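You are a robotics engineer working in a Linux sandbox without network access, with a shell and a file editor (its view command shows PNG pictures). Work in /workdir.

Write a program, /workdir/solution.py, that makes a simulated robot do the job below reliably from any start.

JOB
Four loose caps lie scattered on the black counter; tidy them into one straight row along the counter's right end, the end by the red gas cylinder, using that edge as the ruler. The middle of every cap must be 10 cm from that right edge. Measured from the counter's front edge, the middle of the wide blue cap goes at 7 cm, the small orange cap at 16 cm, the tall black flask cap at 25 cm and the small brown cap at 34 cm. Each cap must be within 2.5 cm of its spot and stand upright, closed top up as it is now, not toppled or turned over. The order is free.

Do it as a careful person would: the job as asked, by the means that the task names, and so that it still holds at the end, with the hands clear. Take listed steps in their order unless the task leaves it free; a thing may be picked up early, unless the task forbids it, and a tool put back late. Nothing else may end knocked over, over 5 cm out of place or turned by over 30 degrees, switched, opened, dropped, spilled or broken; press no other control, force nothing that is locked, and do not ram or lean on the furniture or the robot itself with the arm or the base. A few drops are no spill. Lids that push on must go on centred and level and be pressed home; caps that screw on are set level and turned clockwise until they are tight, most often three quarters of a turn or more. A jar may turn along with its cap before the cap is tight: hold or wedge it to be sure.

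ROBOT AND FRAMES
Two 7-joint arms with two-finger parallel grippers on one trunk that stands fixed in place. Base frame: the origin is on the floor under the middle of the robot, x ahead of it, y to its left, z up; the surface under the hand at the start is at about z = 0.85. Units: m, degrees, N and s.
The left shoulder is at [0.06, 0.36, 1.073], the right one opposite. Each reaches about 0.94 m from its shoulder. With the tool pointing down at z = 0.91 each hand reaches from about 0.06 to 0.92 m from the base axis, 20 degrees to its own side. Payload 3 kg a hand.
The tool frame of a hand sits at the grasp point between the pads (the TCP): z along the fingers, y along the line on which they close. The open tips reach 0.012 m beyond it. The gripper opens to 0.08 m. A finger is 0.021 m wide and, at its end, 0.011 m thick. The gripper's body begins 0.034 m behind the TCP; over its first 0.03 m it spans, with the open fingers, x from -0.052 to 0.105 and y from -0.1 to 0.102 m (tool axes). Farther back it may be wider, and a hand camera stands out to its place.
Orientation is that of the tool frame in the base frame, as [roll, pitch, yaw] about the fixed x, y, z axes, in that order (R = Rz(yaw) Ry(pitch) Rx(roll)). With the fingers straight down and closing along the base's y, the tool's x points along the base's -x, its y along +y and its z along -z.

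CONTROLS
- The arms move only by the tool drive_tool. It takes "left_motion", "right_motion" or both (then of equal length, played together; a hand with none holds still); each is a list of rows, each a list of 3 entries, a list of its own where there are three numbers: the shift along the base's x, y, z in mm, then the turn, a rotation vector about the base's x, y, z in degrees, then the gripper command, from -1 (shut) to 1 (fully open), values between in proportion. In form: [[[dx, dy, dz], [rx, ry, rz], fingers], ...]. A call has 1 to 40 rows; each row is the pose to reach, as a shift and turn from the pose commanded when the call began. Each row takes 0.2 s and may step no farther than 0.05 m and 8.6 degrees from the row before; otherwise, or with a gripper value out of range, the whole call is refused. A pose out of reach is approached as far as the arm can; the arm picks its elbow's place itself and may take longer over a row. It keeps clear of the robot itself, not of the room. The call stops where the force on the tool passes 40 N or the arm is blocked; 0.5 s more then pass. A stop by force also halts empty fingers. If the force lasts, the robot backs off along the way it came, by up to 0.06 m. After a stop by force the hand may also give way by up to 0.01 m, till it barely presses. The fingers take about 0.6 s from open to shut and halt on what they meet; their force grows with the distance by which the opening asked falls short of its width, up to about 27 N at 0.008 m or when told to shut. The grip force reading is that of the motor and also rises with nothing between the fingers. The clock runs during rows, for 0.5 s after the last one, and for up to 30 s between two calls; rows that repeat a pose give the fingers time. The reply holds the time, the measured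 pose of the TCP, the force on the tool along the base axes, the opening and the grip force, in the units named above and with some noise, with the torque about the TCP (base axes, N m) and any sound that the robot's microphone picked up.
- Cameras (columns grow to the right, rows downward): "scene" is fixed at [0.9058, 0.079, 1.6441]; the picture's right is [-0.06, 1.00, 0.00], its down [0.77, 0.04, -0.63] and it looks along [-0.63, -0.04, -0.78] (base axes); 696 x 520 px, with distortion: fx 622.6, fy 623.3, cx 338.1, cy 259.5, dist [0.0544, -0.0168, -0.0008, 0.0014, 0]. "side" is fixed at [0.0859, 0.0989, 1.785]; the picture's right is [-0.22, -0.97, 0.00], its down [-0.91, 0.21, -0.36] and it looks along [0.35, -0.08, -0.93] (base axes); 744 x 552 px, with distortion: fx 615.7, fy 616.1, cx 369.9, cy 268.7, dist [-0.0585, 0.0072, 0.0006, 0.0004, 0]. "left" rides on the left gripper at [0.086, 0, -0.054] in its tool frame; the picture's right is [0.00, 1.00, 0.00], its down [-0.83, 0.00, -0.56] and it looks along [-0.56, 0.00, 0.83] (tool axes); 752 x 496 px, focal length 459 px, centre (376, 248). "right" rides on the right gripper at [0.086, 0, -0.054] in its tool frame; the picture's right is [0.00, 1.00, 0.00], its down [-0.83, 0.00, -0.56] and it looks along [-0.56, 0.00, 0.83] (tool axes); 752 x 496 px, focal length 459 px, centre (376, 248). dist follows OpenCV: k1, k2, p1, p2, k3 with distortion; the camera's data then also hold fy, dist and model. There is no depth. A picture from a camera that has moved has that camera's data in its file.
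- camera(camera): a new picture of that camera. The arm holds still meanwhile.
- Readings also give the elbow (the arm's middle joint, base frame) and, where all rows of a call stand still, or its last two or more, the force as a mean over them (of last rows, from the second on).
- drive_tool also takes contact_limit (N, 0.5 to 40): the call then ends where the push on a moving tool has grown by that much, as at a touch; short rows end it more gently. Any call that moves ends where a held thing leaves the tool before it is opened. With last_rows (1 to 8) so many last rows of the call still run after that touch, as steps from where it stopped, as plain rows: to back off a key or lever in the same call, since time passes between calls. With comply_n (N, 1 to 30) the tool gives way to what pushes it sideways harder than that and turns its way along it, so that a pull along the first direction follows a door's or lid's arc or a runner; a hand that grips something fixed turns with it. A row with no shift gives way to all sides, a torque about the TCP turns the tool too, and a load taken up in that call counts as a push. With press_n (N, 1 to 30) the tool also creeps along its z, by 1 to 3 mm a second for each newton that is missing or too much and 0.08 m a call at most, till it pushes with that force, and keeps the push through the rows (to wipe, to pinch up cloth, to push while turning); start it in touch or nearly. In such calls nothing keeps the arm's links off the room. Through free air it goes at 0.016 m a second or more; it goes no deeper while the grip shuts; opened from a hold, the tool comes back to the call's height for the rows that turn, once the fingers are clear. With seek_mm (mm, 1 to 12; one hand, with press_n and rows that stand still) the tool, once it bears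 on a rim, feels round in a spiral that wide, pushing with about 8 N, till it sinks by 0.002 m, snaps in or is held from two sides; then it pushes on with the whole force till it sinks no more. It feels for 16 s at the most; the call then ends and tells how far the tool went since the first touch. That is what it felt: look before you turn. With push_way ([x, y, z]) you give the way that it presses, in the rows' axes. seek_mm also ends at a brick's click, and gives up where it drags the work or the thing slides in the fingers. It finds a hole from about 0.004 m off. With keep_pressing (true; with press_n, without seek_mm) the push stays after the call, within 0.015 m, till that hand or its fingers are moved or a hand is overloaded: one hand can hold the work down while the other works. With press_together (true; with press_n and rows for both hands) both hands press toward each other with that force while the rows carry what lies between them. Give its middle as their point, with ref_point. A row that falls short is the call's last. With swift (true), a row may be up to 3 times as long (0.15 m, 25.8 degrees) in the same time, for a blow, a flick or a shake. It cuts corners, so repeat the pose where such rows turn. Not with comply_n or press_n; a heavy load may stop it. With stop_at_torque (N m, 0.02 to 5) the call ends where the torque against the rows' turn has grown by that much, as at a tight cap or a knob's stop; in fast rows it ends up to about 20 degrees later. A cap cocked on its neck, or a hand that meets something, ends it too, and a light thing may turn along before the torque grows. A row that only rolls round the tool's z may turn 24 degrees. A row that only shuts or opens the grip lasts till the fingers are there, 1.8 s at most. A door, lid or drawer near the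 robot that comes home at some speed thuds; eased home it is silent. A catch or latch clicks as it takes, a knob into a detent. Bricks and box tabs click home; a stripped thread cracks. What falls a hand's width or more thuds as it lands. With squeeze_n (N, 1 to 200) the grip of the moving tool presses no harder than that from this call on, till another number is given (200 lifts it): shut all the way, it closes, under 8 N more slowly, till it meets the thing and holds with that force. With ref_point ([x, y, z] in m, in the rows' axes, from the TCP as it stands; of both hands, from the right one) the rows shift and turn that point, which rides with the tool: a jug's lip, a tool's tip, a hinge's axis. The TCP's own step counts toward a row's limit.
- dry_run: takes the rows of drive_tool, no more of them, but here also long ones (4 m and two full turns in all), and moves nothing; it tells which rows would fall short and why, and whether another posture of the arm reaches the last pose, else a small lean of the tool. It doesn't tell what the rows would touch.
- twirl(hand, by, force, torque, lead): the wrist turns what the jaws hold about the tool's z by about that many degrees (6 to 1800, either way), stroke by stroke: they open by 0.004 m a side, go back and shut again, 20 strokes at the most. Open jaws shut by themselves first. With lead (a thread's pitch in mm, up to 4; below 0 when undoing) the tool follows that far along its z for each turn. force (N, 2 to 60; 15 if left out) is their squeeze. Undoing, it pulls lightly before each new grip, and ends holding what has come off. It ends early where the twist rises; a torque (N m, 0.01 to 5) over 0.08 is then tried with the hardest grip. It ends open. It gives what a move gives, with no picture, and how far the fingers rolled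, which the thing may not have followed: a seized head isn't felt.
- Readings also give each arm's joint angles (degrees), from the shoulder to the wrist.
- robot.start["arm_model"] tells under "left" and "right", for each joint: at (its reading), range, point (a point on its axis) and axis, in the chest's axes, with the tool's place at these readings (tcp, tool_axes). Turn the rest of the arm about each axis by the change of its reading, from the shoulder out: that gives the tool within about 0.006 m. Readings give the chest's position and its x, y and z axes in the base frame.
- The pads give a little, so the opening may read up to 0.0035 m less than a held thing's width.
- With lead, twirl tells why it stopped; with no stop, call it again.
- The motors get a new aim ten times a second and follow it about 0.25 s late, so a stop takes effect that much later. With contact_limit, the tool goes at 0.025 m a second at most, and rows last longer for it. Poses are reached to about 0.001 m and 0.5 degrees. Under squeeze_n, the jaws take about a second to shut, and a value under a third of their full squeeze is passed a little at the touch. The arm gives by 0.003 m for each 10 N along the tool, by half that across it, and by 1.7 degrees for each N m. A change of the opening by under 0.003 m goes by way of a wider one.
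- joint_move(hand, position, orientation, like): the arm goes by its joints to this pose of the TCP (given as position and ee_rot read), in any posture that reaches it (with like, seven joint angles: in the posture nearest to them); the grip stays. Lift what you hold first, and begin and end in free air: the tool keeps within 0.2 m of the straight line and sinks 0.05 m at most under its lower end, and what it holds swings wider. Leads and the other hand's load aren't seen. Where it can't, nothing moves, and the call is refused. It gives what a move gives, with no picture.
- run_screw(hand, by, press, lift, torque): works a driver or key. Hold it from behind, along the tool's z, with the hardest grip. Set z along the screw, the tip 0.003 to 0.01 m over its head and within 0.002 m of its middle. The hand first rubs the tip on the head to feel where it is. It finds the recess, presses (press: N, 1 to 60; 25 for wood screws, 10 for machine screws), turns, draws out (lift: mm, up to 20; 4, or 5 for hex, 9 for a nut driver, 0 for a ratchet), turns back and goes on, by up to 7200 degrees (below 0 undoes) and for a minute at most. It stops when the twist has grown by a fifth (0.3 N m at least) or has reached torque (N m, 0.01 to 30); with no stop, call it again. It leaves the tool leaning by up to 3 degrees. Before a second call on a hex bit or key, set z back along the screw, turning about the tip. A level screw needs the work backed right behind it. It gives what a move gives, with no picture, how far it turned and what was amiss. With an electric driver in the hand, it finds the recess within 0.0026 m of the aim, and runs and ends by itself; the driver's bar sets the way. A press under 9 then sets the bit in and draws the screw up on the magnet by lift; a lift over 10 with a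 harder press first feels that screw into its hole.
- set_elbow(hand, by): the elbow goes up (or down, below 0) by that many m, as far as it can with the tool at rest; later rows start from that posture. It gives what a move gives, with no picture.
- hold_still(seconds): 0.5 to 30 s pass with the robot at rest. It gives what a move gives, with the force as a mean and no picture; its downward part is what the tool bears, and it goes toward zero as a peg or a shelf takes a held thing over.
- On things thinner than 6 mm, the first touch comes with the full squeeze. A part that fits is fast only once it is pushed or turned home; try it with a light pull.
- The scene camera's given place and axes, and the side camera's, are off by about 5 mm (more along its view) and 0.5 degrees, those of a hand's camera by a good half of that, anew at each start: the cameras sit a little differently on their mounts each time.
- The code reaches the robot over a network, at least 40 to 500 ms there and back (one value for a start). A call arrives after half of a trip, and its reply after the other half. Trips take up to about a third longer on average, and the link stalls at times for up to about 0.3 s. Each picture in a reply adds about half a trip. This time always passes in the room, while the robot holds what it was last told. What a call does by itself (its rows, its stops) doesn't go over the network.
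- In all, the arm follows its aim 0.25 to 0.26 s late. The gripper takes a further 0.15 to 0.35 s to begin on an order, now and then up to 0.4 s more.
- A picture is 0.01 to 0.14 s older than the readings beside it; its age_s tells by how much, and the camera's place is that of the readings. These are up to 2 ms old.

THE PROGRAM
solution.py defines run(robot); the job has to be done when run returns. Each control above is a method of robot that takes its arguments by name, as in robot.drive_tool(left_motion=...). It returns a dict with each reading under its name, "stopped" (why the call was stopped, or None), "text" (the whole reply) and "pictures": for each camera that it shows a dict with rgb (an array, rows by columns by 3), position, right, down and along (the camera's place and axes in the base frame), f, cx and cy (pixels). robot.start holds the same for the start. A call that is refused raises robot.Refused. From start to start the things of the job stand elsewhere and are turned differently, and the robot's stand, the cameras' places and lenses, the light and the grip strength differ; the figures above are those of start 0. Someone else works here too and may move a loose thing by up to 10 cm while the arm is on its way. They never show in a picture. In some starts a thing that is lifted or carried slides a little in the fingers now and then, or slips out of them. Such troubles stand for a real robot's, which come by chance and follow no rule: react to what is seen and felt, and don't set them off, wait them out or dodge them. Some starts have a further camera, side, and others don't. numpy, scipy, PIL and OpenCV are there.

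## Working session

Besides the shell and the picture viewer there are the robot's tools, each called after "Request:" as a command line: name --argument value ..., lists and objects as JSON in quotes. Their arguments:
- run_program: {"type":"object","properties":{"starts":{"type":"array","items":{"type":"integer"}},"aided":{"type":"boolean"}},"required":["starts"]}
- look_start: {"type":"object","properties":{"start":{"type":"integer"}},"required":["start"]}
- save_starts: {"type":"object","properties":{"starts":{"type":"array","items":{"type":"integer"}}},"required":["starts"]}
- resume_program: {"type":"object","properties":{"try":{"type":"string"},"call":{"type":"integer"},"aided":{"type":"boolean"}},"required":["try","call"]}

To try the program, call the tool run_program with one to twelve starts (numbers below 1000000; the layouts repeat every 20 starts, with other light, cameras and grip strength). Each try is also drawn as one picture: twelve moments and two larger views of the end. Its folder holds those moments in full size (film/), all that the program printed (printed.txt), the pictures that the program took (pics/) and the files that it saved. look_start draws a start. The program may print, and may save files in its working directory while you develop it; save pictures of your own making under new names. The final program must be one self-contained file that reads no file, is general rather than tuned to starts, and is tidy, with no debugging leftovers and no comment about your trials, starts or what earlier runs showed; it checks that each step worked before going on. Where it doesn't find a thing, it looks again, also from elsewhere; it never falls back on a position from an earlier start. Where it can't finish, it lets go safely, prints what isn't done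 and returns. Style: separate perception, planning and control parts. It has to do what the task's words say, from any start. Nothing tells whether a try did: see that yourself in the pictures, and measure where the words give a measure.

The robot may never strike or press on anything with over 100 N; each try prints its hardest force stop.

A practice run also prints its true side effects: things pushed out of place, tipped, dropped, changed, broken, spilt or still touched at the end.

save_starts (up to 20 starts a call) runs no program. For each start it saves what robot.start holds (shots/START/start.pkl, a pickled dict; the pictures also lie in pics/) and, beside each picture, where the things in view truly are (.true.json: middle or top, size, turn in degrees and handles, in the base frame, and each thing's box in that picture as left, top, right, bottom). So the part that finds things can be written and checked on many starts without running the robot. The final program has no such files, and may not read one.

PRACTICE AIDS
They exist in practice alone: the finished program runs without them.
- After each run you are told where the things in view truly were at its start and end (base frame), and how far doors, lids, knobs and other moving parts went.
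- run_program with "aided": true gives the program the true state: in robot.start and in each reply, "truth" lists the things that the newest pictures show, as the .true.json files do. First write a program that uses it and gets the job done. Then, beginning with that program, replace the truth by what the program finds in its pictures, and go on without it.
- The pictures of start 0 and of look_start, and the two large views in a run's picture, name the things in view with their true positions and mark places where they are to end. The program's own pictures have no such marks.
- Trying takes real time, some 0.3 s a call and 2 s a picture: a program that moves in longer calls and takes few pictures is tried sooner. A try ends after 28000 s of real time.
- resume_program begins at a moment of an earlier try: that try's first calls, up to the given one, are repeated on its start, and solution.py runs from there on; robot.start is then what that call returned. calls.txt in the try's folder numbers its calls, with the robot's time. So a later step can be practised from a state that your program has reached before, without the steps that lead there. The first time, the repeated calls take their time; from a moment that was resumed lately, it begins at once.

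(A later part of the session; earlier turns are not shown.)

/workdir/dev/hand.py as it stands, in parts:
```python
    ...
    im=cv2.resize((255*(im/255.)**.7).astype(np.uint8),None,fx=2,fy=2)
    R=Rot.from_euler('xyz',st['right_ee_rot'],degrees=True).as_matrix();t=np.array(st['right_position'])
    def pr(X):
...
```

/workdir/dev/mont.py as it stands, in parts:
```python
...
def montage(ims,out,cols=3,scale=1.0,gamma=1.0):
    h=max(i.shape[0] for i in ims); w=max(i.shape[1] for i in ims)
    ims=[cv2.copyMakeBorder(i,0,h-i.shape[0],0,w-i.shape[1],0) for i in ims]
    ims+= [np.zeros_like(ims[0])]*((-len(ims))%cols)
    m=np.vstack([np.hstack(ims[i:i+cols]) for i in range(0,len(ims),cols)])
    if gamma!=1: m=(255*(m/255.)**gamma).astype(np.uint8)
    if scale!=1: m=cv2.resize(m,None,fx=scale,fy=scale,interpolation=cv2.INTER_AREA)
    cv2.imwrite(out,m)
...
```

```bash
cd /workdir; python3 - <<'EOF'
import re,ast
for i in range(12):
    L=open(f'runs/005_start{i}/printed.txt').read().split('\n')
    out=[];cur=''
    for l in L:
        m=re.match(r'(brown|blue|black|orange) \[',l)
        if m: cur=m.group(1)
        if l.startswith('MOVED'): out.append('MOVED '+cur)
        if l.startswith('grip') and float(l.split()[1])<.079: out.append(f"{cur}:w={l.split()[1]}")
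        if l.startswith('right [') and 'stopped' in l:
            z=re.search(r'-> \[(.*?)\]',l).group(1).split(',')[2]
            out.append(('LEFT' if 'left the tool' in l else '40N' if '40 N' in l else 'touch')+z)
        if l.startswith('[{'):
            for t in ast.literal_eval(l):
                if t['foot_top_z'][0]>.852 or t['tilt']: out.append(f"(foot {t['foot_top_z'][0]} tilt {t['tilt']})")
    print(i,' '.join(out))
EOF
```

```text
0 brown:w=0.0381 (foot 0.881 tilt 1) touch 0.8657 blue:w=0.0642 (foot 0.878 tilt 0) touch 0.8679 black:w=0.0723 LEFT 0.925 orange:w=0.0383 (foot 0.881 tilt 0) touch 0.8856
1 brown:w=0.0381 (foot 0.88 tilt 0) touch 0.866 blue:w=0.0637 (foot 0.881 tilt 1) touch 0.867 black:w=0.0724 LEFT 0.9245 orange:w=0.0385 LEFT 0.8959
2 brown:w=0.0379 (foot 0.88 tilt 1) touch 0.8658 blue:w=0.0639 (foot 0.879 tilt 1) touch 0.868 black:w=0.0722 (foot 0.881 tilt 0) touch 0.8955 orange:w=0.0383 (foot 0.879 tilt 0) touch 0.8664
3 brown:w=0.0375 (foot 0.881 tilt 0) touch 0.8651 blue:w=0.0637 (foot 0.881 tilt 0) touch 0.8688 black:w=0.0722 (foot 0.879 tilt 0) touch 0.8948 orange:w=0.0382 (foot 0.879 tilt 0) touch 0.8652
4 brown:w=0.0379 (foot 0.879 tilt 0) blue:w=0.0641 (foot 0.877 tilt 0) touch 0.8709 black:w=0.0726 (foot 0.88 tilt 0) touch 0.8944 orange:w=0.0383 LEFT 0.8968
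5 brown:w=0.0379 (foot 0.879 tilt 1) touch 0.8659 blue:w=0.0641 (foot 0.879 tilt 0) touch 0.8684 black:w=0.0726 (foot 0.88 tilt 0) touch 0.8945 orange:w=0.0381 (foot 0.881 tilt 0) touch 0.8644
6 brown:w=0.0378 (foot 0.88 tilt 0) touch 0.8656 blue:w=0.0641 (foot 0.88 tilt 1) touch 0.8676 black:w=0.0725 (foot 0.879 tilt 0) touch 0.8949 orange:w=0.0384 (foot 0.881 tilt 0) touch 0.866
7 brown:w=0.0376 (foot 0.879 tilt 1) touch 0.8661 blue:w=0.0639 (foot 0.882 tilt 0) touch 0.8672 black:w=0.0724 (foot 0.878 tilt 0) touch 0.8962 orange:w=0.0386 (foot 0.882 tilt 1) 40N 0.8642
8 brown:w=0.0376 (foot 0.882 tilt 0) touch 0.8653 blue:w=0.0638 (foot 0.88 tilt 0) touch 0.8682 black:w=0.0723 (foot 0.878 tilt 0) touch 0.8973 orange:w=0.0382 (foot 0.879 tilt 1) touch 0.8659
9 brown:w=0.0379 (foot 0.88 tilt 1) touch 0.8656 blue:w=0.0636 (foot 0.879 tilt 0) touch 0.8681 black:w=0.0726 (foot 0.88 tilt 0) touch 0.8943 orange:w=0.0384 LEFT 0.8959
10 brown:w=0.0378 (foot 0.881 tilt 0) touch 0.8653 blue:w=0.0638 (foot 0.879 tilt 0) touch 0.8686 black:w=0.0722 (foot 0.88 tilt 0) touch 0.8955 orange:w=0.0383 (foot 0.881 tilt 0) touch 0.8659
11 brown:w=0.038 (foot 0.88 tilt 1) touch 0.8665 blue:w=0.0639 (foot 0.875 tilt 0) 40N 0.8728 black:w=0.0724 touch 0.9249 orange:w=0.038 LEFT 0.8949
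```

```bash
cd /workdir; cat > dev/data.py <<'EOF'
import pickle,numpy as np
def load(i,run='005'): return pickle.load(open(f'/workdir/runs/{run}_start{i}/log.pkl','rb'))
EOF
python3 - <<'EOF'
import sys; sys.path.insert(0,'dev')
from data import *; from mont import montage
ims=[]
for i in (4,6,8,11):
    ims+=[e['pic']['rgb'][:,:,::-1] for e in load(i)[:4]]
montage(ims,'/tmp/m.png',4,0.66)
EOF
```

```text
(no output)
```

View /tmp/m.png

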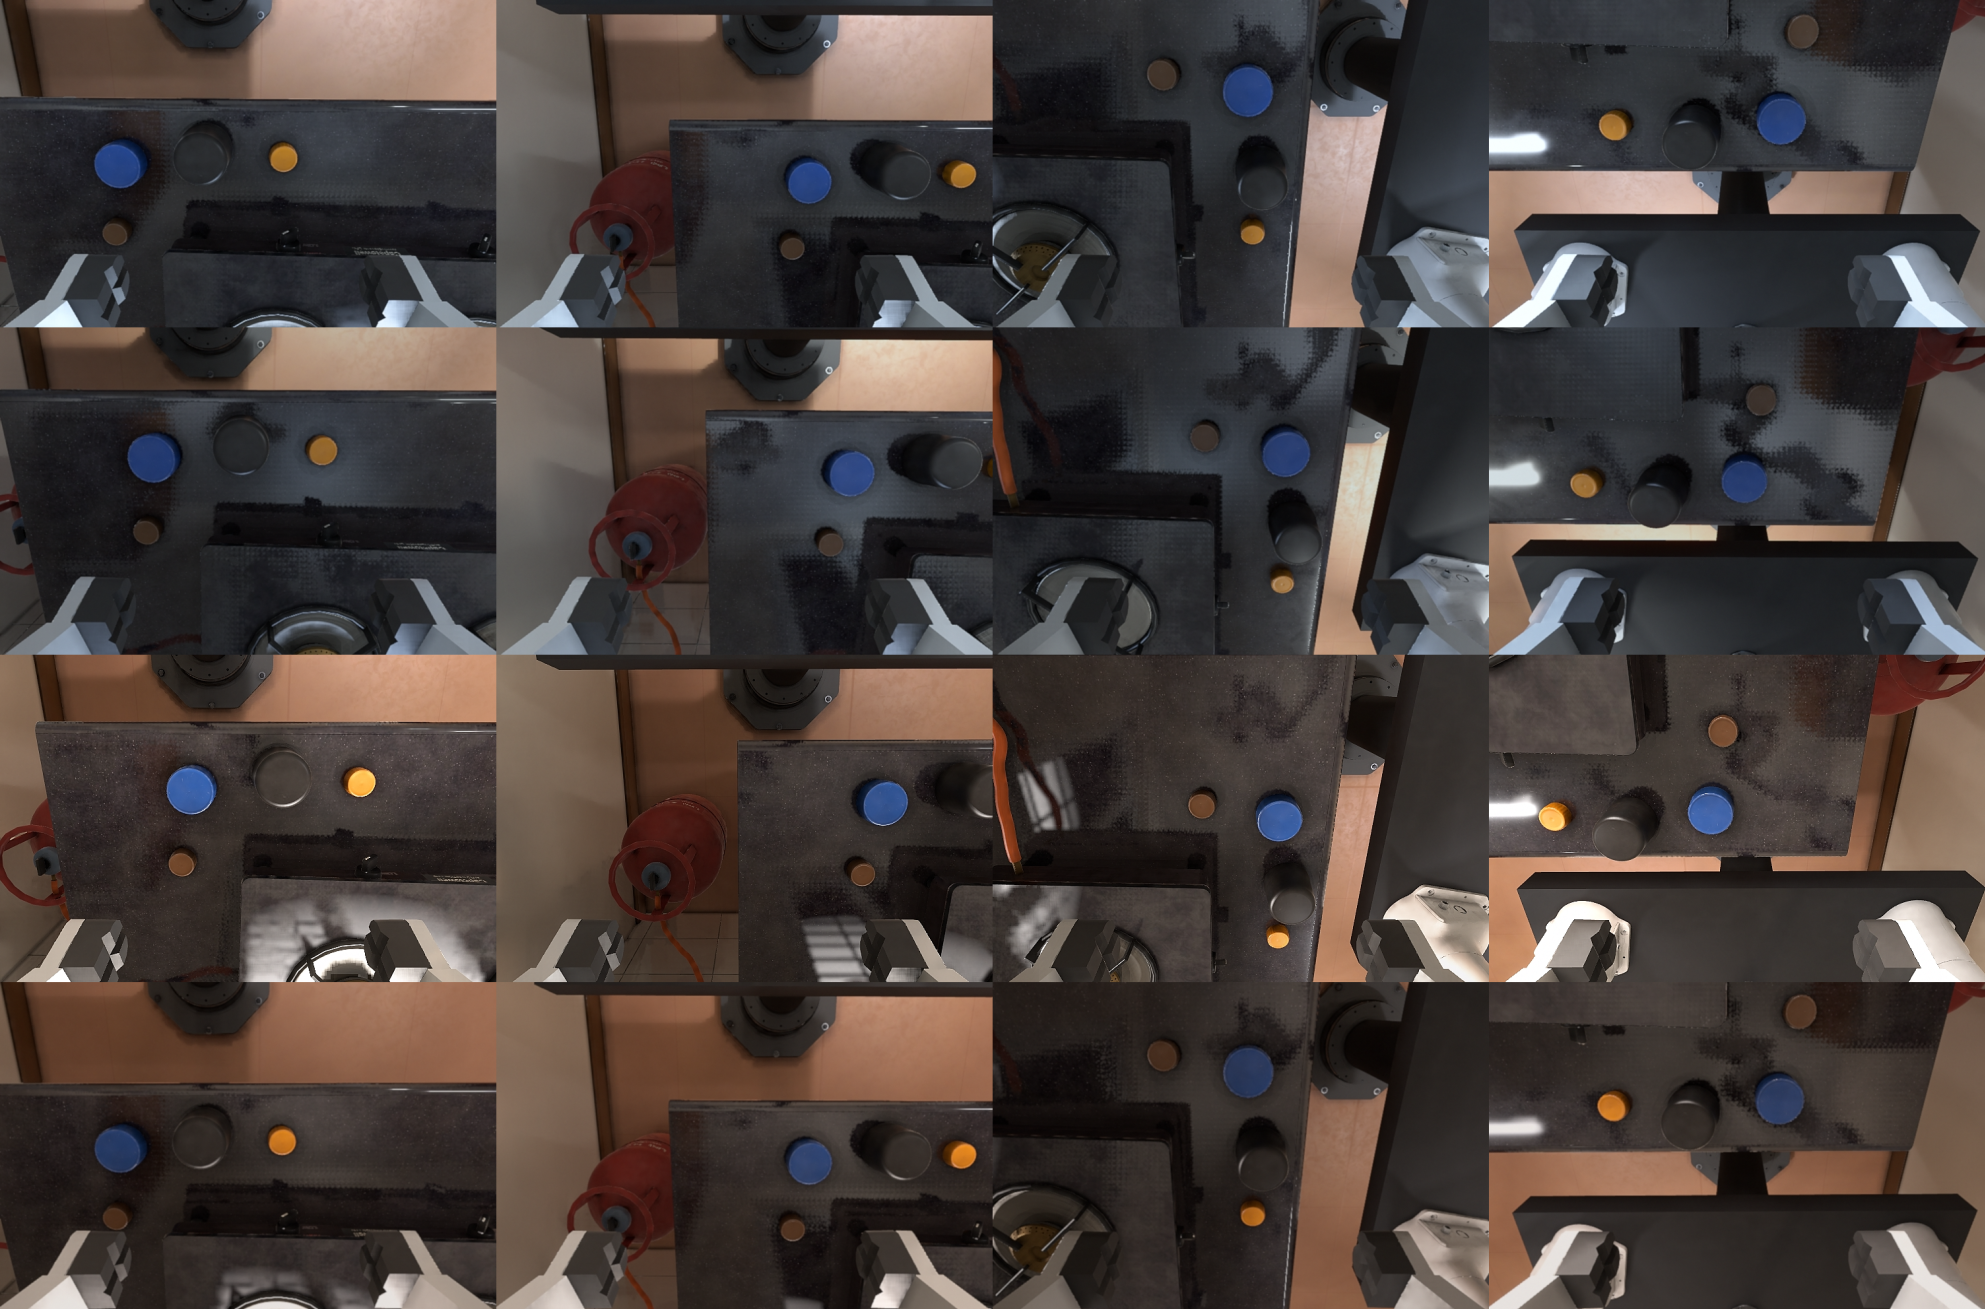

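```bash
cd /workdir; cat > dev/per.py <<'EOF'
import itertools
from dataclasses import dataclass
import cv2, numpy as np
from scipy.optimize import least_squares
from scipy.spatial.transform import Rotation

COUNTER_Z = 0.85
CAMERA_AT = np.array([0.086, 0.0, -0.054])
CAMERA_AXES = np.array([[0, 1, 0], [-0.8273, 0, -0.5617], [-0.5617, 0, 0.8273]])

@dataclass(frozen=True)
class Cap:
    name: str
    profile: tuple
    @property
    def radius(self): return max(r for _, r in self.profile)
    @property
    def height(self): return self.profile[-1][0]

SMALL=((0,.0193),(.016,.0193),(.018,.0178))
CAPS=[Cap('blue',((0,.0327),(.0235,.0327),(.026,.0305))),Cap('orange',SMALL),
      Cap('black',((0,.0365),(.055,.0365),(.060,.0352),(.064,.032),(.066,.027))),Cap('brown',SMALL)]

def unit(angle):
    return np.stack([np.cos(angle), np.sin(angle)], -1)

def sample(image, px):
    flat = px.reshape(-1, 2).astype(np.float32)
    padded = np.pad(flat, ((0, -len(flat) % 512), (0, 0))).reshape(-1, 512, 2)
    values = cv2.remap(image, padded, None, cv2.INTER_LINEAR)
    return values.reshape(-1, *image.shape[2:])[:len(flat)].reshape(px.shape[:-1] + image.shape[2:])

class View:
    def __init__(self, picture, opening, mount=np.zeros(6)):
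        self.rgb = picture['rgb'].astype(np.float32)
        self.f = picture['f']; self.centre = np.array([picture['cx'], picture['cy']]) - 0.5
        self.nominal = (np.array(picture['position']), np.array([picture[k] for k in ('right', 'down', 'along')]))
        self.set_mount(mount)
        self.valid = self._outside_fingers(opening)
        self._edges = {}
    def set_mount(self, mount):
        position, axes = self.nominal
        self.position = position + mount[:3] @ axes
        self.axes = Rotation.from_rotvec(mount[3:]).as_matrix() @ axes
    def project(self, points):
        local = (points - self.position) @ self.axes.T
        return self.centre + self.f * local[..., :2] / np.maximum(local[..., 2:], 1e-3)
    def to_plane(self, px, z):
        px=np.asarray(px,float)
        rays = np.concatenate([(px - self.centre) / self.f, np.ones_like(px[..., :1])], -1) @ self.axes
        return (self.position + rays * (z - self.position[2]) / np.minimum(rays[..., 2:], -1e-3))[..., :2]
    def _outside_fingers(self, opening):
        valid = np.ones(self.rgb.shape[:2], np.float32)
        for side in (-1, 1):
            corners = np.array([(x, side * (opening / 2 + y), z) for x in (-0.015, 0.015)
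                                for y, z in ((-0.005, 0.016), (0.017, 0.016), (0.032, -0.03), (-0.005, -0.03))])
            local = (corners - CAMERA_AT) @ CAMERA_AXES.T
            px = self.centre + self.f * local[:, :2] / local[:, 2:]
            cv2.fillConvexPoly(valid, cv2.convexHull(px.astype(np.int32)), 0)
        valid[:2] = valid[-2:] = valid[:, :2] = valid[:, -2:] = 0
        return valid
    def edges(self, blur):
        """Per pixel: direction of the edge as (cos 2a, sin 2a) times its certainty, and validity."""
        if blur not in self._edges:
            tone = cv2.GaussianBlur(np.log(self.rgb + 15), (0, 0), blur)
            gx = cv2.Sobel(tone, cv2.CV_32F, 1, 0, scale=blur / 8); gy = cv2.Sobel(tone, cv2.CV_32F, 0, 1, scale=blur / 8)
            xx, yy, xy = (gx * gx).mean(2), (gy * gy).mean(2), (gx * gy).mean(2)
            power = xx + yy + EPS ** 2
            self._edges[blur] = np.dstack([(xx - yy) / power, 2 * xy / power, np.ones_like(xx)]) * self.valid[..., None]
        return self._edges[blur]
    def support(self, points, tangents, blur):
        px = self.project(points)
        step = self.project(points + 1e-3 * tangents) - px
        tx, ty = step[..., 0], step[..., 1]
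        e = sample(self.edges(blur), px)
        return (e[..., 0] * (ty * ty - tx * tx) - e[..., 1] * 2 * tx * ty) / (tx * tx + ty * ty + 1e-12), e[..., 2]
EPS=0.012

def at_height(xy, z):
    return np.concatenate([xy, np.broadcast_to(z, xy.shape[:-1])[..., None]], -1)

def outline(view, profile, xy, count=90):
    ring = unit(np.linspace(0, 2 * np.pi, 72, endpoint=False))
    px = view.project(np.vstack([at_height(xy + r * ring, COUNTER_Z + z) for z, r in profile]))
    hull = cv2.convexHull(px.astype(np.float32))[:, 0]
    hull = np.vstack([hull, hull[:1]])
    arc = np.r_[0, np.cumsum(np.linalg.norm(np.diff(hull, axis=0), axis=1))]
    at = np.linspace(0, arc[-1], count, endpoint=False)
    points = np.stack([np.interp(at, arc, hull[:, 0]), np.interp(at, arc, hull[:, 1])], 1)
    tangents = np.roll(points, -1, 0) - np.roll(points, 1, 0)
    normals = np.stack([tangents[:, 1], -tangents[:, 0]], 1)
    return points, normals / np.linalg.norm(normals, axis=1, keepdims=True)
EOF
cat > dev/t1.py <<'EOF'
import sys; sys.path.insert(0,'dev')
from data import *; from mont import montage; from per import *
def true_caps(e):
    o={};small=[]
    for t in e['truth']:
        if t['name']=='flask cup': o['black']=t
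    return o
ims=[]
for i in (2,6,8,11):
    L=load(i)
    for e in L:
        if e['tag'] in('close black','around black','after black','close blue'):
            v=View(e['pic'],e['state']['right_grip_width'])
            im=(255*(v.rgb[:,:,::-1]/255)**.6*(.6+.4*v.valid[...,None])).astype(np.uint8).copy()
            for t in e['truth']:
                if t['name'] in('lid','flask cup'):
                    c=CAPS[2] if t['name']!='lid' else CAPS[0] if t['size'][0]>.05 else CAPS[1]
                    p,n=outline(v,c.profile,np.array(t['centre'][:2]))
                    for q in p: cv2.circle(im,tuple(int(round(x)) for x in q),1,(0,255,0),-1)
            ims.append(im)
montage(ims,'/tmp/m.png',4,.66)
EOF
python3 dev/t1.py
```

```text
(no output)
```

View /tmp/m.png

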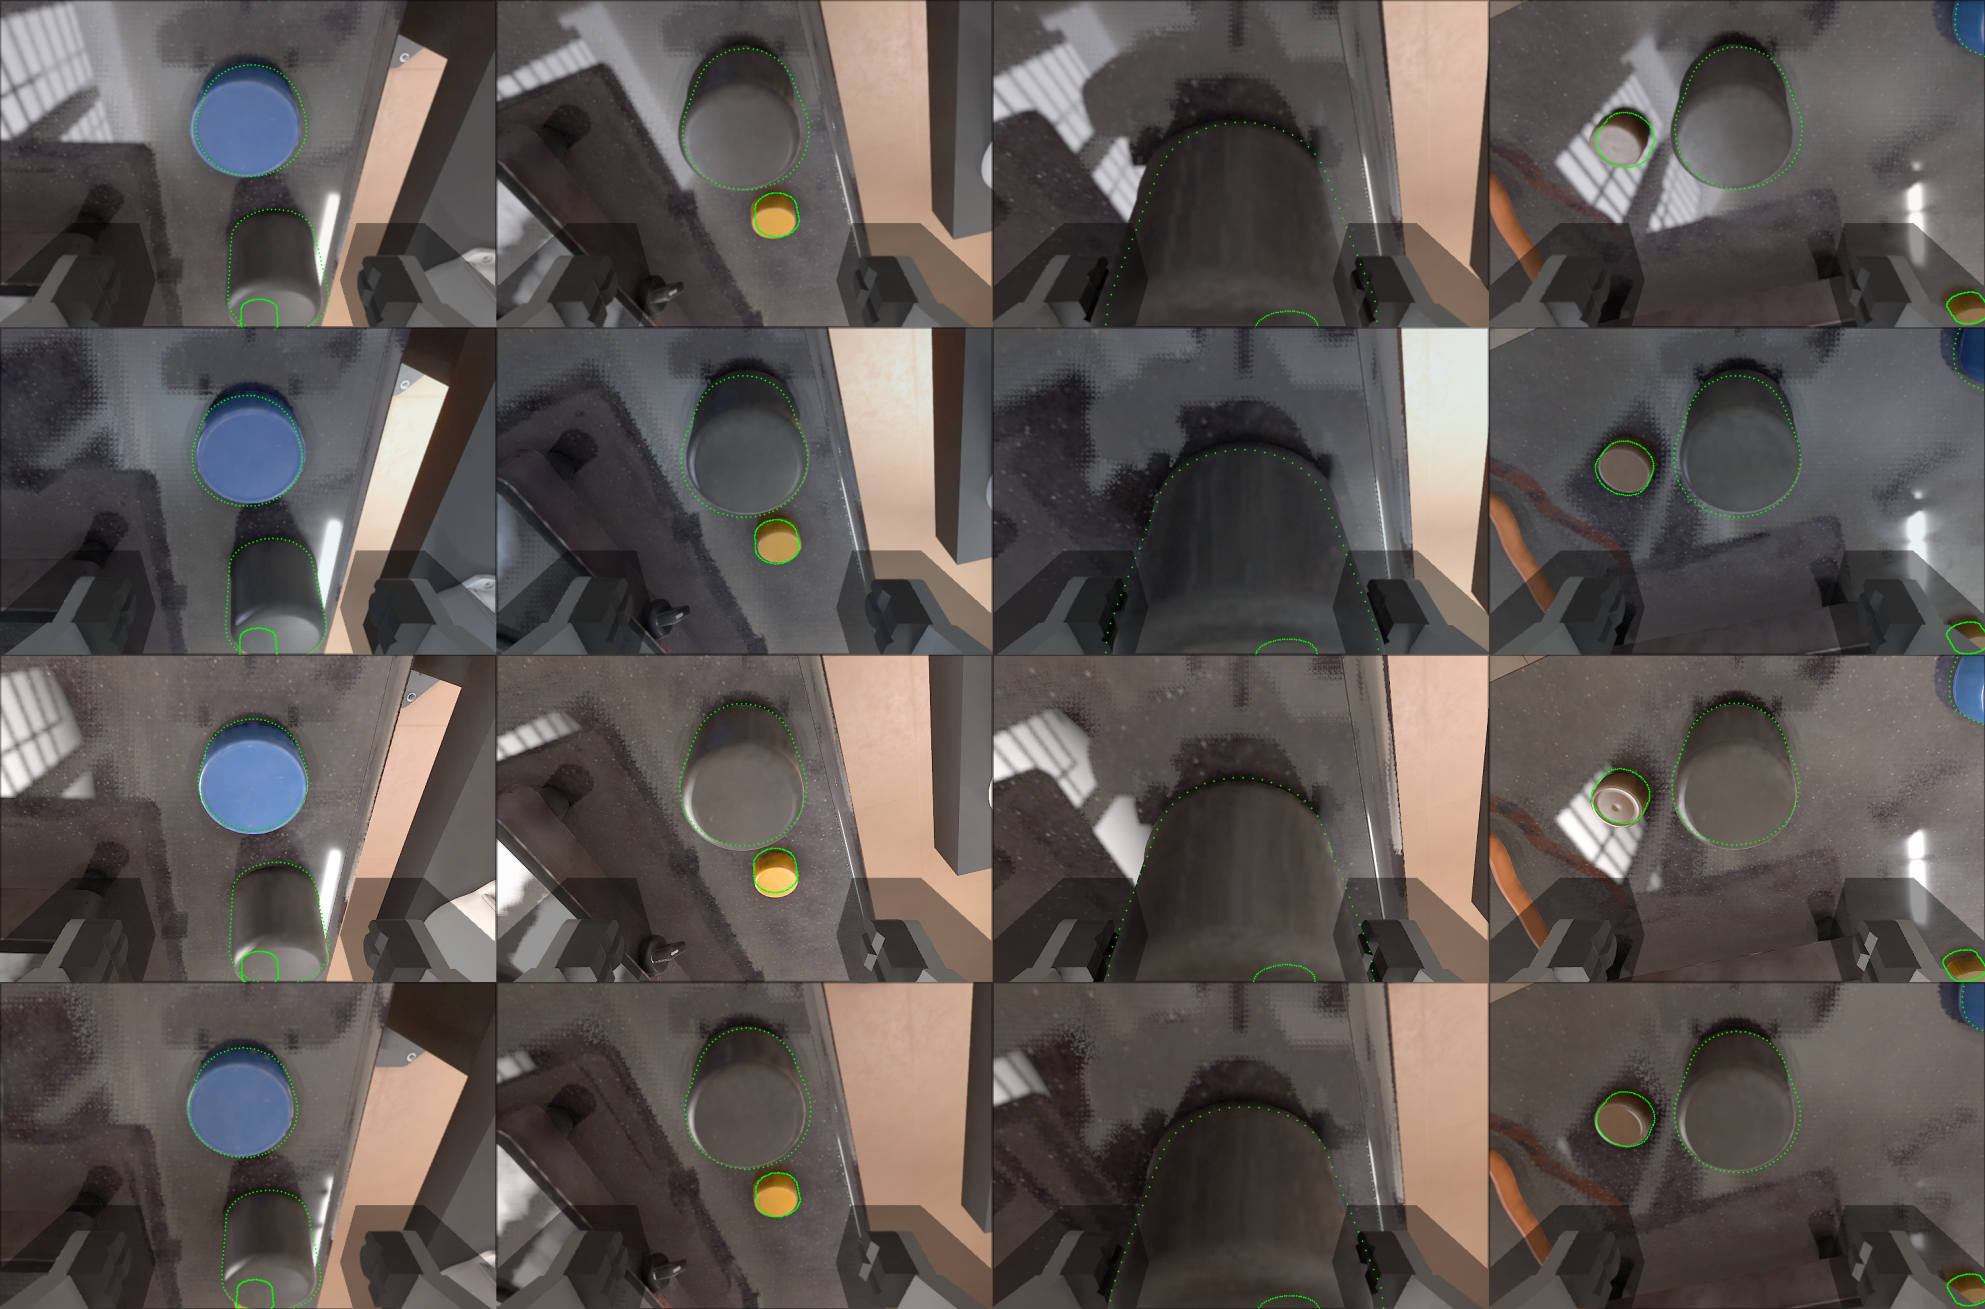

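```bash
cd /workdir; python3 - <<'EOF'
s=open('dev/per.py').read()
s=s.replace("for x in (-0.015, 0.015)","for x in (-0.012, 0.012)").replace("((-0.005, 0.016), (0.017, 0.016), (0.032, -0.03), (-0.005, -0.03))","((-0.005, 0.013), (0.017, 0.013), (0.032, -0.03), (-0.005, -0.03))")
s+='''

def rough_support(view, cap, places):
    """Edge support and visible share of the cap's outline, for many places at once."""
    normals = unit(np.linspace(0, 2 * np.pi, 32, endpoint=False))
    eye, above = view.position[:2], view.position[2] - COUNTER_Z
    rings = np.array(cap.profile)
    scale = above / (above - rings[:, 0])
    reach = ((places - eye) @ normals.T)[..., None] + rings[:, 1]
    ring = rings[np.argmax(reach * scale, -1)]
    points = at_height(places[:, None] + ring[..., 1:] * normals, COUNTER_Z + ring[..., 0])
    tangents = at_height(normals @ [[0, 1], [-1, 0]], 0.0)
    blur = 1.3 if above > 0.3 else 2.0
    support, seen = view.support(points, tangents, blur)
    return support.mean(1), seen.mean(1)

def fit_outline(view, cap, xy, reach=0.005):
    """Slide the cap's outline onto the picture's edges. Gives place, match and visible share."""
    smooth = view.smooth
    for _ in range(2):
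        points, normals = outline(view, cap.profile, xy)
        middle = at_height(xy, COUNTER_Z + 0.7 * cap.height)
        jac = (view.project(middle + 1e-3 * np.eye(3)[:2]) - view.project(middle)) * 1e3
        span = int(np.ceil(1.5 * reach * np.linalg.norm(jac, axis=1).max())) + 3
        offsets = np.arange(-4 * span, 4 * span + 1) / 4
        px = points[:, None] + offsets[:, None] * normals[:, None]
        across = 0
        for slide in (-1.5, 0, 1.5):
            q = px + slide * (normals @ [[0, 1], [-1, 0]])[:, None]
            across = across + sample(smooth, q + 0.5 * normals[:, None]) - sample(smooth, q - 0.5 * normals[:, None])
        strength = np.linalg.norm(across, axis=-1) * sample(view.valid, px)
        strength = (strength / (strength.max(1, keepdims=True) + 6)) ** 2
        steps = np.linspace(-reach, reach, 41)
        shifts = np.stack(np.meshgrid(steps, steps), -1).reshape(-1, 2)
        index = np.rint(4 * (shifts @ jac @ normals.T + span)).astype(int)
        total = strength[np.arange(len(points)), index].mean(1)
        xy = xy + shifts[np.argmax(total)]
        reach = 0.0015
    points, normals = outline(view, cap.profile, xy)
    e = sample(view.edges(1.3), points)
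    support = e[:, 0] * (normals[:, 0] ** 2 - normals[:, 1] ** 2) + 2 * e[:, 1] * normals[:, 0] * normals[:, 1]
    return xy, support.sum() / max(e[:, 2].sum(), 1), e[:, 2].mean(), total.max()

def calibrate(sightings):
    names = sorted({n for _, n, _, _ in sightings})
    def residuals(p):
        out = [p[:3] / 0.003, p[3:6] / np.radians(0.3)]
        for view, name, z, px in sightings:
            view.set_mount(p[:6])
            k = 6 + 2 * names.index(name)
            out.append((view.project(np.r_[p[k:k + 2], z]) - px) / 0.5)
        return np.concatenate(out)
    start = np.r_[np.zeros(6), np.concatenate([np.median([v.to_plane(px, z) for v, n, z, px in sightings if n == name], 0) for name in names])]
    r = least_squares(residuals, start, loss='soft_l1', x_scale=1e-3)
    return r.x[:6], dict(zip(names, r.x[6:].reshape(-1, 2))), residuals(r.x)[6:]*.5
'''
s=s.replace("        self._edges = {}\n","        self._edges = {}\n        self.smooth = cv2.GaussianBlur(self.rgb, (0, 0), 0.8)\n")
open('dev/per.py','w').write(s)
EOF
cat >> dev/data.py <<'EOF'
def truths(L):
    """per picture: name -> xy of standing caps (tracked by continuity)"""
    first=[t for e in L[:4] for t in e['truth']]
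    O=np.array([t for t in first if t['name']=='right counter end'][0]['top'][:2])-[.2,.13]
    cur={'brown':O+[.2,.19],'blue':O+[.09,.21],'black':O+[.07,.33],'orange':O+[.08,.44]}
    out=[]
    for e in L:
        seen={}
        for t in e['truth']:
            if t['name']=='flask cup': n='black'
            elif t['name']=='lid':
                xy=np.array(t['centre'][:2])
                if max(t['size'])>.05: n='blue'
                else:
                    d={k:np.linalg.norm(cur[k]-xy) for k in('brown','orange')}
                    n=min(d,key=d.get)
                    if d[n]>.002 and e['tag'].split()[-1] in d: n=e['tag'].split()[-1]
            else: continue
            cur[n]=np.array(t['centre'][:2])
            if t['foot_top_z'][0]<.8515: seen[n]=cur[n]
        out.append(seen)
    return O,out
EOF
cat > dev/t2.py <<'EOF'
import sys; sys.path.insert(0,'dev')
from data import *; from per import *
np.set_printoptions(precision=1,suppress=True,linewidth=200)
C={c.name:c for c in CAPS}; M={}; err={}
for i in range(12):
    L=load(i); O,T=truths(L)
    V=[View(e['pic'],e['state']['right_grip_width']) for e in L[:4]]
    S=[]
    for v,t in zip(V,T):
        for n,xy in t.items():
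            q,s,vis,tot=fit_outline(v,C[n],xy,.008)
            if vis>.8: z=COUNTER_Z+.7*C[n].height; S.append((v,n,z,v.project(np.r_[q,z])))
    m,P,r=calibrate(S); M[i]=m
    print(i,len(S),m[:3]*1e3,np.degrees(m[3:]),'rms %.2f max %.1f'%(r.std(),abs(r).max()),[(P[n]-T[0].get(n,T[2][n]))*1e3 for n in P])
    for e,t in list(zip(L,T))[4:]:
        k,*n=e['tag'].split()
        if k in('close','after') and n[0] in t:
            v=View(e['pic'],e['state']['right_grip_width'],m); n=n[0]
            q,s,vis,tot=fit_outline(v,C[n],t[n])
            d=(q-t[n])*1e3; r_=v.axes[0,:2]
            err.setdefault((k,n),[]).append((d@r_,d@[r_[1],-r_[0]],s,tot))
np.set_printoptions(precision=2)
for k,v in err.items(): v=np.array(v); print(k,v.mean(0),v.std(0),abs(v[:,:2]).max(0),v[:,2:].min(0))
pickle.dump(M,open('dev/mounts.pkl','wb'))
EOF
time python3 dev/t2.py
```

```text
0 14 [-0.6 -0.5 -3.9] [-0.1 -0.3  0.1] rms 0.60 max 2.7 [array([1.4, 0. ]), array([0.6, 0.1]), array([0.7, 0.1]), array([0.7, 0.2])]
1 14 [-2.5 -0.1 -3.9] [-0.  -0.2 -0. ] rms 0.73 max 3.2 [array([-0. , -0.3]), array([ 0.1, -0.1]), array([ 0.3, -0.7]), array([0.2, 0.1])]
2 15 [5.1 0.  2.7] [ 0.1  0.3 -0. ] rms 1.43 max 5.1 [array([ 1.2, -0. ]), array([0.9, 0.5]), array([ 1.1, -0. ]), array([1.1, 1. ])]
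3 15 [ 1.   1.1 -0.8] [-0.1  0.2 -0.1] rms 0.80 max 3.3 [array([ 0.6, -2.3]), array([ 0.7, -0.9]), array([ 0.3, -0.7]), array([ 0.5, -1.3])]
4 15 [ 1.   0.2 -0.2] [ 0.1 -0.1  0.3] rms 1.41 max 5.1 [array([-0. , -0.2]), array([ 1.1, -0.4]), array([ 1.2, -0.1]), array([0.9, 0.2])]
5 15 [-0.4  3.4 -2. ] [-0.1  0.2  0. ] rms 0.88 max 2.4 [array([-1.4, -1.3]), array([ 0.5, -1.2]), array([-0.2, -1.5]), array([ 0.6, -0.9])]
6 15 [1.9 1.  2.4] [0.2 0.5 0.3] rms 1.53 max 5.7 [array([ 0.3, -1.6]), array([ 0.1, -0.4]), array([ 0.3, -0.5]), array([ 0.1, -0.3])]
7 14 [-2.5  1.1 -1. ] [0.1 0.2 0. ] rms 1.94 max 7.5 [array([ 1.7, -0.8]), array([ 1.2, -0.7]), array([ 1.9, -0.4]), array([ 1.2, -0.5])]
8 14 [ 0.6 -1.5  3.2] [-0.4  0.1 -0. ] rms 1.28 max 6.7 [array([-0.8, -1.1]), array([-0.7, -0.3]), array([-0.6, -0.2]), array([-0.7, -0.7])]
9 16 [0.3 0.6 2.1] [-0.  -0.1  0. ] rms 1.06 max 3.3 [array([1.1, 1.1]), array([0.7, 0.2]), array([-0.2, -0.6]), array([1.2, 0.9])]
10 15 [ 0.7 -1.3 -1.2] [-0.2  0.5  0.5] rms 0.75 max 2.6 [array([-0.5,  1. ]), array([0. , 0.8]), array([-0.4,  0.8]), array([-0.2,  1.2])]
11 15 [ 0.7  2.4 -0.6] [-0.3 -0.2  0.1] rms 0.59 max 2.5 [array([ 1. , -0.1]), array([1.2, 0.4]), array([1.2, 0.6]), array([0.9, 0.7])]
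('close', 'brown') [-0.13  0.35  0.85  0.43] [0.88 0.66 0.03 0.03] [2.32 1.33] [0.81 0.39]
('after', 'brown') [0.01 0.62 0.83 0.4 ] [0.95 0.83 0.03 0.02] [2.75 2.22] [0.77 0.36]
('close', 'blue') [-0.15  0.45  0.91  0.5 ] [0.8  0.78 0.02 0.03] [2.   1.95] [0.87 0.46]
('after', 'blue') [-0.27  0.47  0.9   0.5 ] [0.74 0.95 0.03 0.03] [1.51 2.05] [0.84 0.46]
('close', 'black') [-0.53  0.79  0.5   0.24] [1.24 0.72 0.06 0.01] [1.9  2.12] [0.39 0.23]
('after', 'black') [-0.46 -0.4   0.63  0.29] [0.91 1.17 0.06 0.03] [1.99 2.29] [0.54 0.22]
('close', 'orange') [0.13 0.5  0.95 0.64] [0.83 0.53 0.02 0.07] [1.67 1.33] [0.91 0.53]
('after', 'orange') [0.32 0.96 0.96 0.6 ] [0.78 0.66 0.02 0.08] [1.4  2.05] [0.91 0.44]
real	0m18.806s
user	0m17.828s
sys	0m0.568s
```

```bash
cd /workdir; cat > dev/t3.py <<'EOF'
import sys; sys.path.insert(0,'dev')
from data import *; from per import *
np.set_printoptions(precision=1,suppress=True,linewidth=200)
C={c.name:c for c in CAPS}; M=pickle.load(open('dev/mounts.pkl','rb'))
for i in (7,6,2):
    L=load(i); O,T=truths(L)
    for e,t in list(zip(L,T))[:4]:
        v=View(e['pic'],e['state']['right_grip_width'],M[i]); o=[]
        for n,xy in sorted(t.items()):
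            q,s,vis,tot=fit_outline(v,C[n],xy,.008)
            if vis>.8: o.append(f'{n} {(q-xy)*1e3} {s:.2f}')
        st=e['state']; R=Rotation.from_euler('xyz',st['right_ee_rot'],degrees=True).as_matrix()
        print(i,e['pic']['age_s'],(np.array(st['right_position'])+R@CAMERA_AT-e['pic']['position'])*1e3,np.degrees(Rotation.from_matrix((CAMERA_AXES@R.T).T@v.nominal[1]).as_rotvec()),o)
EOF
python3 dev/t3.py
```

```text
7 0.098 [-0.3 -0.5  0.2] [ 0.1  0.1 -0. ] ['black [-4.5 -0.9] 0.68', 'blue [ 1.3 -0.5] 0.95', 'brown [ 1.9 -0.9] 0.79', 'orange [ 1.5 -0.3] 0.93']
7 0.068 [-0.2 -0.9  0.4] [ 0.2  0.1 -0.1] ['blue [ 1.3 -0.7] 0.89', 'brown [ 1.8 -0.3] 0.78']
7 0.08 [-0.1 -0.3  0.3] [ 0.1  0.1 -0.1] ['black [ 1.8 -1.4] 0.59', 'blue [ 0.8 -0.7] 0.87', 'brown [ 0.9 -0.5] 0.75', 'orange [ 1.  -0.5] 0.89']
7 0.092 [-0.6 -0.6  0.4] [ 0.2  0.  -0. ] ['black [ 2.3 -0.2] 0.60', 'blue [ 1.  -0.7] 0.94', 'brown [ 1.5 -0.7] 0.93', 'orange [ 1.2 -0.5] 0.91']
6 0.038 [0.4 0.6 0.2] [-0.   0.1 -0.1] ['black [1.4 3. ] 0.51', 'blue [ 0.1 -0.1] 0.96', 'brown [ 0.5 -0.7] 0.81', 'orange [ 0.1 -0.3] 0.91']
6 0.05 [0.5 0.6 0.2] [-0.   0.1 -0.1] ['black [ 0.3 -1.7] 0.75', 'blue [ 0.1 -1. ] 0.84', 'brown [-0.1 -0.7] 0.73']
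6 0.047 [0.1 0.8 0.6] [-0.1 -0.  -0. ] ['black [ 1.  -4.1] 0.66', 'blue [-0.1 -0.6] 0.85', 'brown [1.9 4.3] 0.80', 'orange [ 0.  -0.2] 0.82']
6 0.043 [0.  0.8 0.5] [-0.  0.  0.] ['black [ 1.1 -1. ] 0.67', 'blue [ 0.3 -0.9] 0.80', 'brown [-0.1 -0.9] 0.84', 'orange [-0.3 -0.4] 0.89']
2 0.034 [-0.3 -0.2  0.2] [-0.   0.1  0. ] ['black [-2.5 -0.7] 0.62', 'blue [0.8 0.6] 0.94', 'brown [1.5 0.2] 0.86', 'orange [1.1 0.7] 0.92']
2 0.043 [-0.6 -0.2  0.3] [-0.  0. -0.] ['black [1.3 0.3] 0.76', 'blue [1.3 0.2] 0.88', 'brown [-0.5 -0.8] 0.89']
2 0.04 [-0.6 -0.1  0.2] [-0.  0.  0.] ['black [2.6 0.4] 0.65', 'blue [0.7 0.4] 0.90', 'brown [-1.  -1.8] 0.82', 'orange [1.3 1.4] 0.90']
2 0.024 [-0.9 -0.1  0.2] [ 0.  -0.   0.1] ['black [2.3 0. ] 0.54', 'blue [0.9 0.2] 0.91', 'brown [ 1.  -0.2] 0.92', 'orange [1.  0.9] 0.94']
```

```bash
cd /workdir; cat > dev/t4.py <<'EOF'
import sys; sys.path.insert(0,'dev')
from data import *; from per import *; from mont import montage
C={c.name:c for c in CAPS}; M=pickle.load(open('dev/mounts.pkl','rb'))
ims=[]
for i in (7,6,11):
    L=load(i); O,T=truths(L)
    for e,t in list(zip(L,T)):
        if 'black' not in t or e['tag'] not in('survey','close black','after black'): continue
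        v=View(e['pic'],e['state']['right_grip_width'],M[i])
        p,n=outline(v,C['black'].profile,t['black'],24); c=p.mean(0); r=np.ptp(p,axis=0).max()*.7
        if c[0]+r>752: continue
        s=380/(2*r); A=np.array([[s,0,-s*(c[0]-r)],[0,s,-s*(c[1]-r)]])
        im=cv2.warpAffine(v.rgb[:,:,::-1],A,(380,380),flags=cv2.INTER_CUBIC); im=np.clip(im*110/np.median(im),0,255).astype(np.uint8)
        for q in p: cv2.circle(im,tuple(int(round(x)) for x in A@np.r_[q,1]),1,(0,255,0),-1)
        ims.append(im)
montage(ims[:15],'/tmp/m.png',5)
EOF
python3 dev/t4.py
```

```text
(no output)
```

View /tmp/m.png

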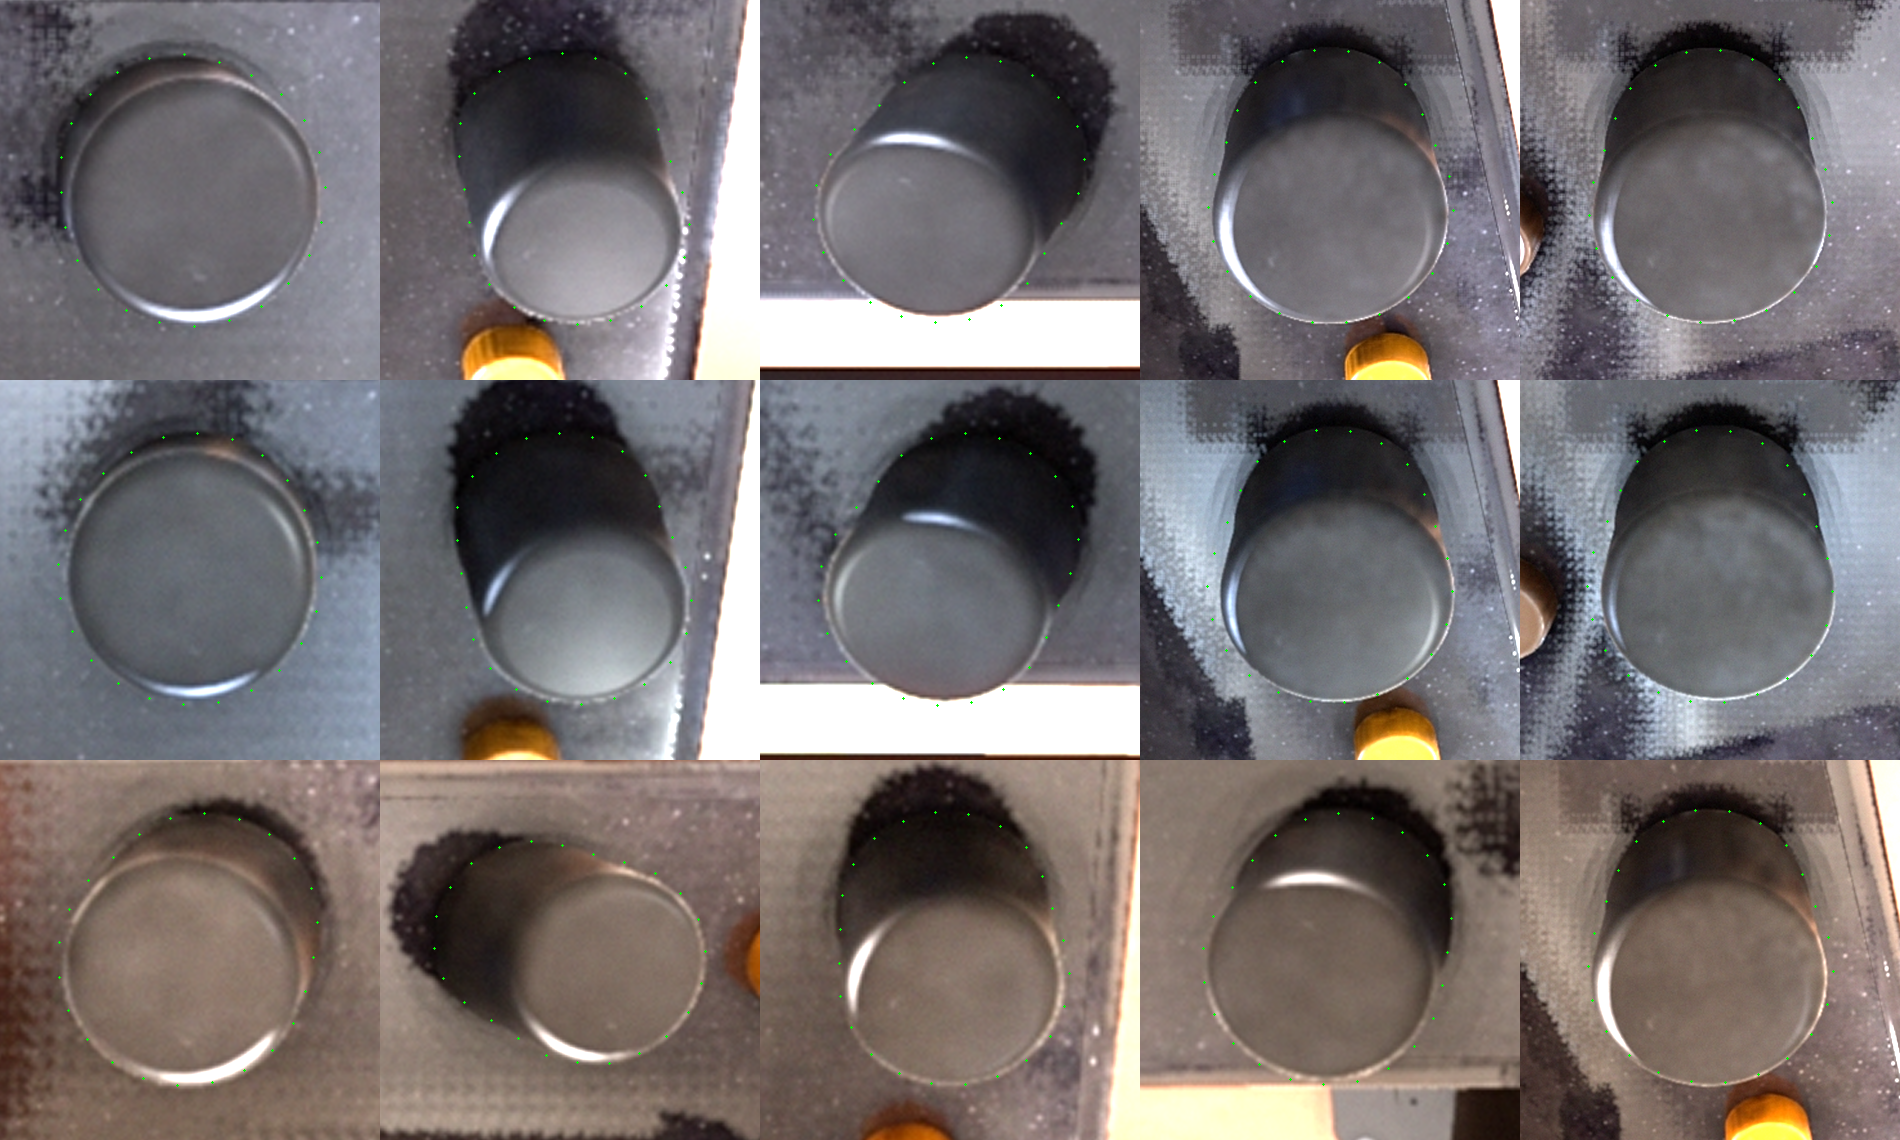

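```bash
cd /workdir; python3 - <<'EOF'
s=open('dev/per.py').read()
s=s.replace("""    return points, normals / np.linalg.norm(normals, axis=1, keepdims=True)
""","""    return points, normals / np.linalg.norm(normals, axis=1, keepdims=True)

def model_edges(view, cap, xy):
    points, normals = outline(view, cap.profile, xy)
    if cap.name == 'black' and not RIMB: return points, normals
    z, r = np.mean(cap.profile[-2:], 0)
    rim, rim_normals = outline(view, [(z, r)], xy, 72)
    inner = np.min(np.einsum('ijk,jk->ij', points[None] - rim[:, None], normals), 1) > 3
    return np.vstack([points, rim[inner]]), np.vstack([normals, rim_normals[inner]])
RIMB=False
LW=0.3
""")
s=s.replace("""        points, normals = outline(view, cap.profile, xy)
        middle""","""        points, normals = model_edges(view, cap, xy)
        middle""")
s=s.replace("        strength = np.linalg.norm(across","        if cap.name != 'black':\n            across = across - (1 - LW) * across.mean(-1, keepdims=True)\n        strength = np.linalg.norm(across")
open('dev/per.py','w').write(s)
EOF
cat > dev/t5.py <<'EOF'
import sys; sys.path.insert(0,'dev')
from data import *; import per; from per import *
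from scipy.optimize import minimize
np.set_printoptions(precision=2,suppress=True,linewidth=200)
C={c.name:c for c in CAPS}; M=pickle.load(open('dev/mounts.pkl','rb'))
D={n:[] for n in C}
for i in (1,2,3,6,7,11):
    L=load(i); O,T=truths(L)
    for e,t in zip(L,T):
        if e['tag'].split()[0] not in('survey','close','after'): continue
        if e['tag']!='survey' and e['tag'].split()[0]=='after' and 'black' not in e['tag']: continue
        v=View(e['pic'],e['state']['right_grip_width'],M[i])
        for n in t:
            if e['tag']!='survey' and n not in e['tag']: continue
            if fit_outline(v,C[n],t[n])[2]>.9: D[n].append((v,t[n]))
def score(n,prof): return np.mean([fit_outline(v,Cap(n,prof),xy,.003)[3] for v,xy in D[n]])
def descend(n,mk,x):
    x=np.array(x,float); best=score(n,mk(x))
    for step in (1,.5,.25):
        for rep in range(2):
            for k in range(len(x)):
                for s in (step,-step):
                    y=x.copy(); y[k]+=s; sc=score(n,mk(y))
                    if sc>best: x,best=y,sc; break
    print(n,len(D[n]),x,best,flush=True)
descend('black',lambda x:((0,x[0]/1e3),(.025,x[1]/1e3),(.055,x[2]/1e3),(.061,x[3]/1e3),(.0645,x[4]/1e3),(.066,x[5]/1e3)),[37,36.5,35,33.5,30.5,26])
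for n,h,r in(('blue',.026,32.7),('orange',.018,19.3),('brown',.018,19.3)):
    descend(n,lambda x:((0,x[0]/1e3),(h-.002,x[1]/1e3),(h,x[2]/1e3)),[r,r,r-1.5])
EOF
time python3 dev/t5.py
```

```text
black 34 [37.5  35.5  33.75 33.5  31.75 26.  ] 0.4234955
blue 30 [32.7  31.95 30.95] 0.6093535
orange 25 [19.8  19.05 17.8 ] 0.7052312
brown 29 [19.3  19.3  17.05] 0.47405633
real	1m23.618s
user	1m22.771s
sys	0m1.040s
```

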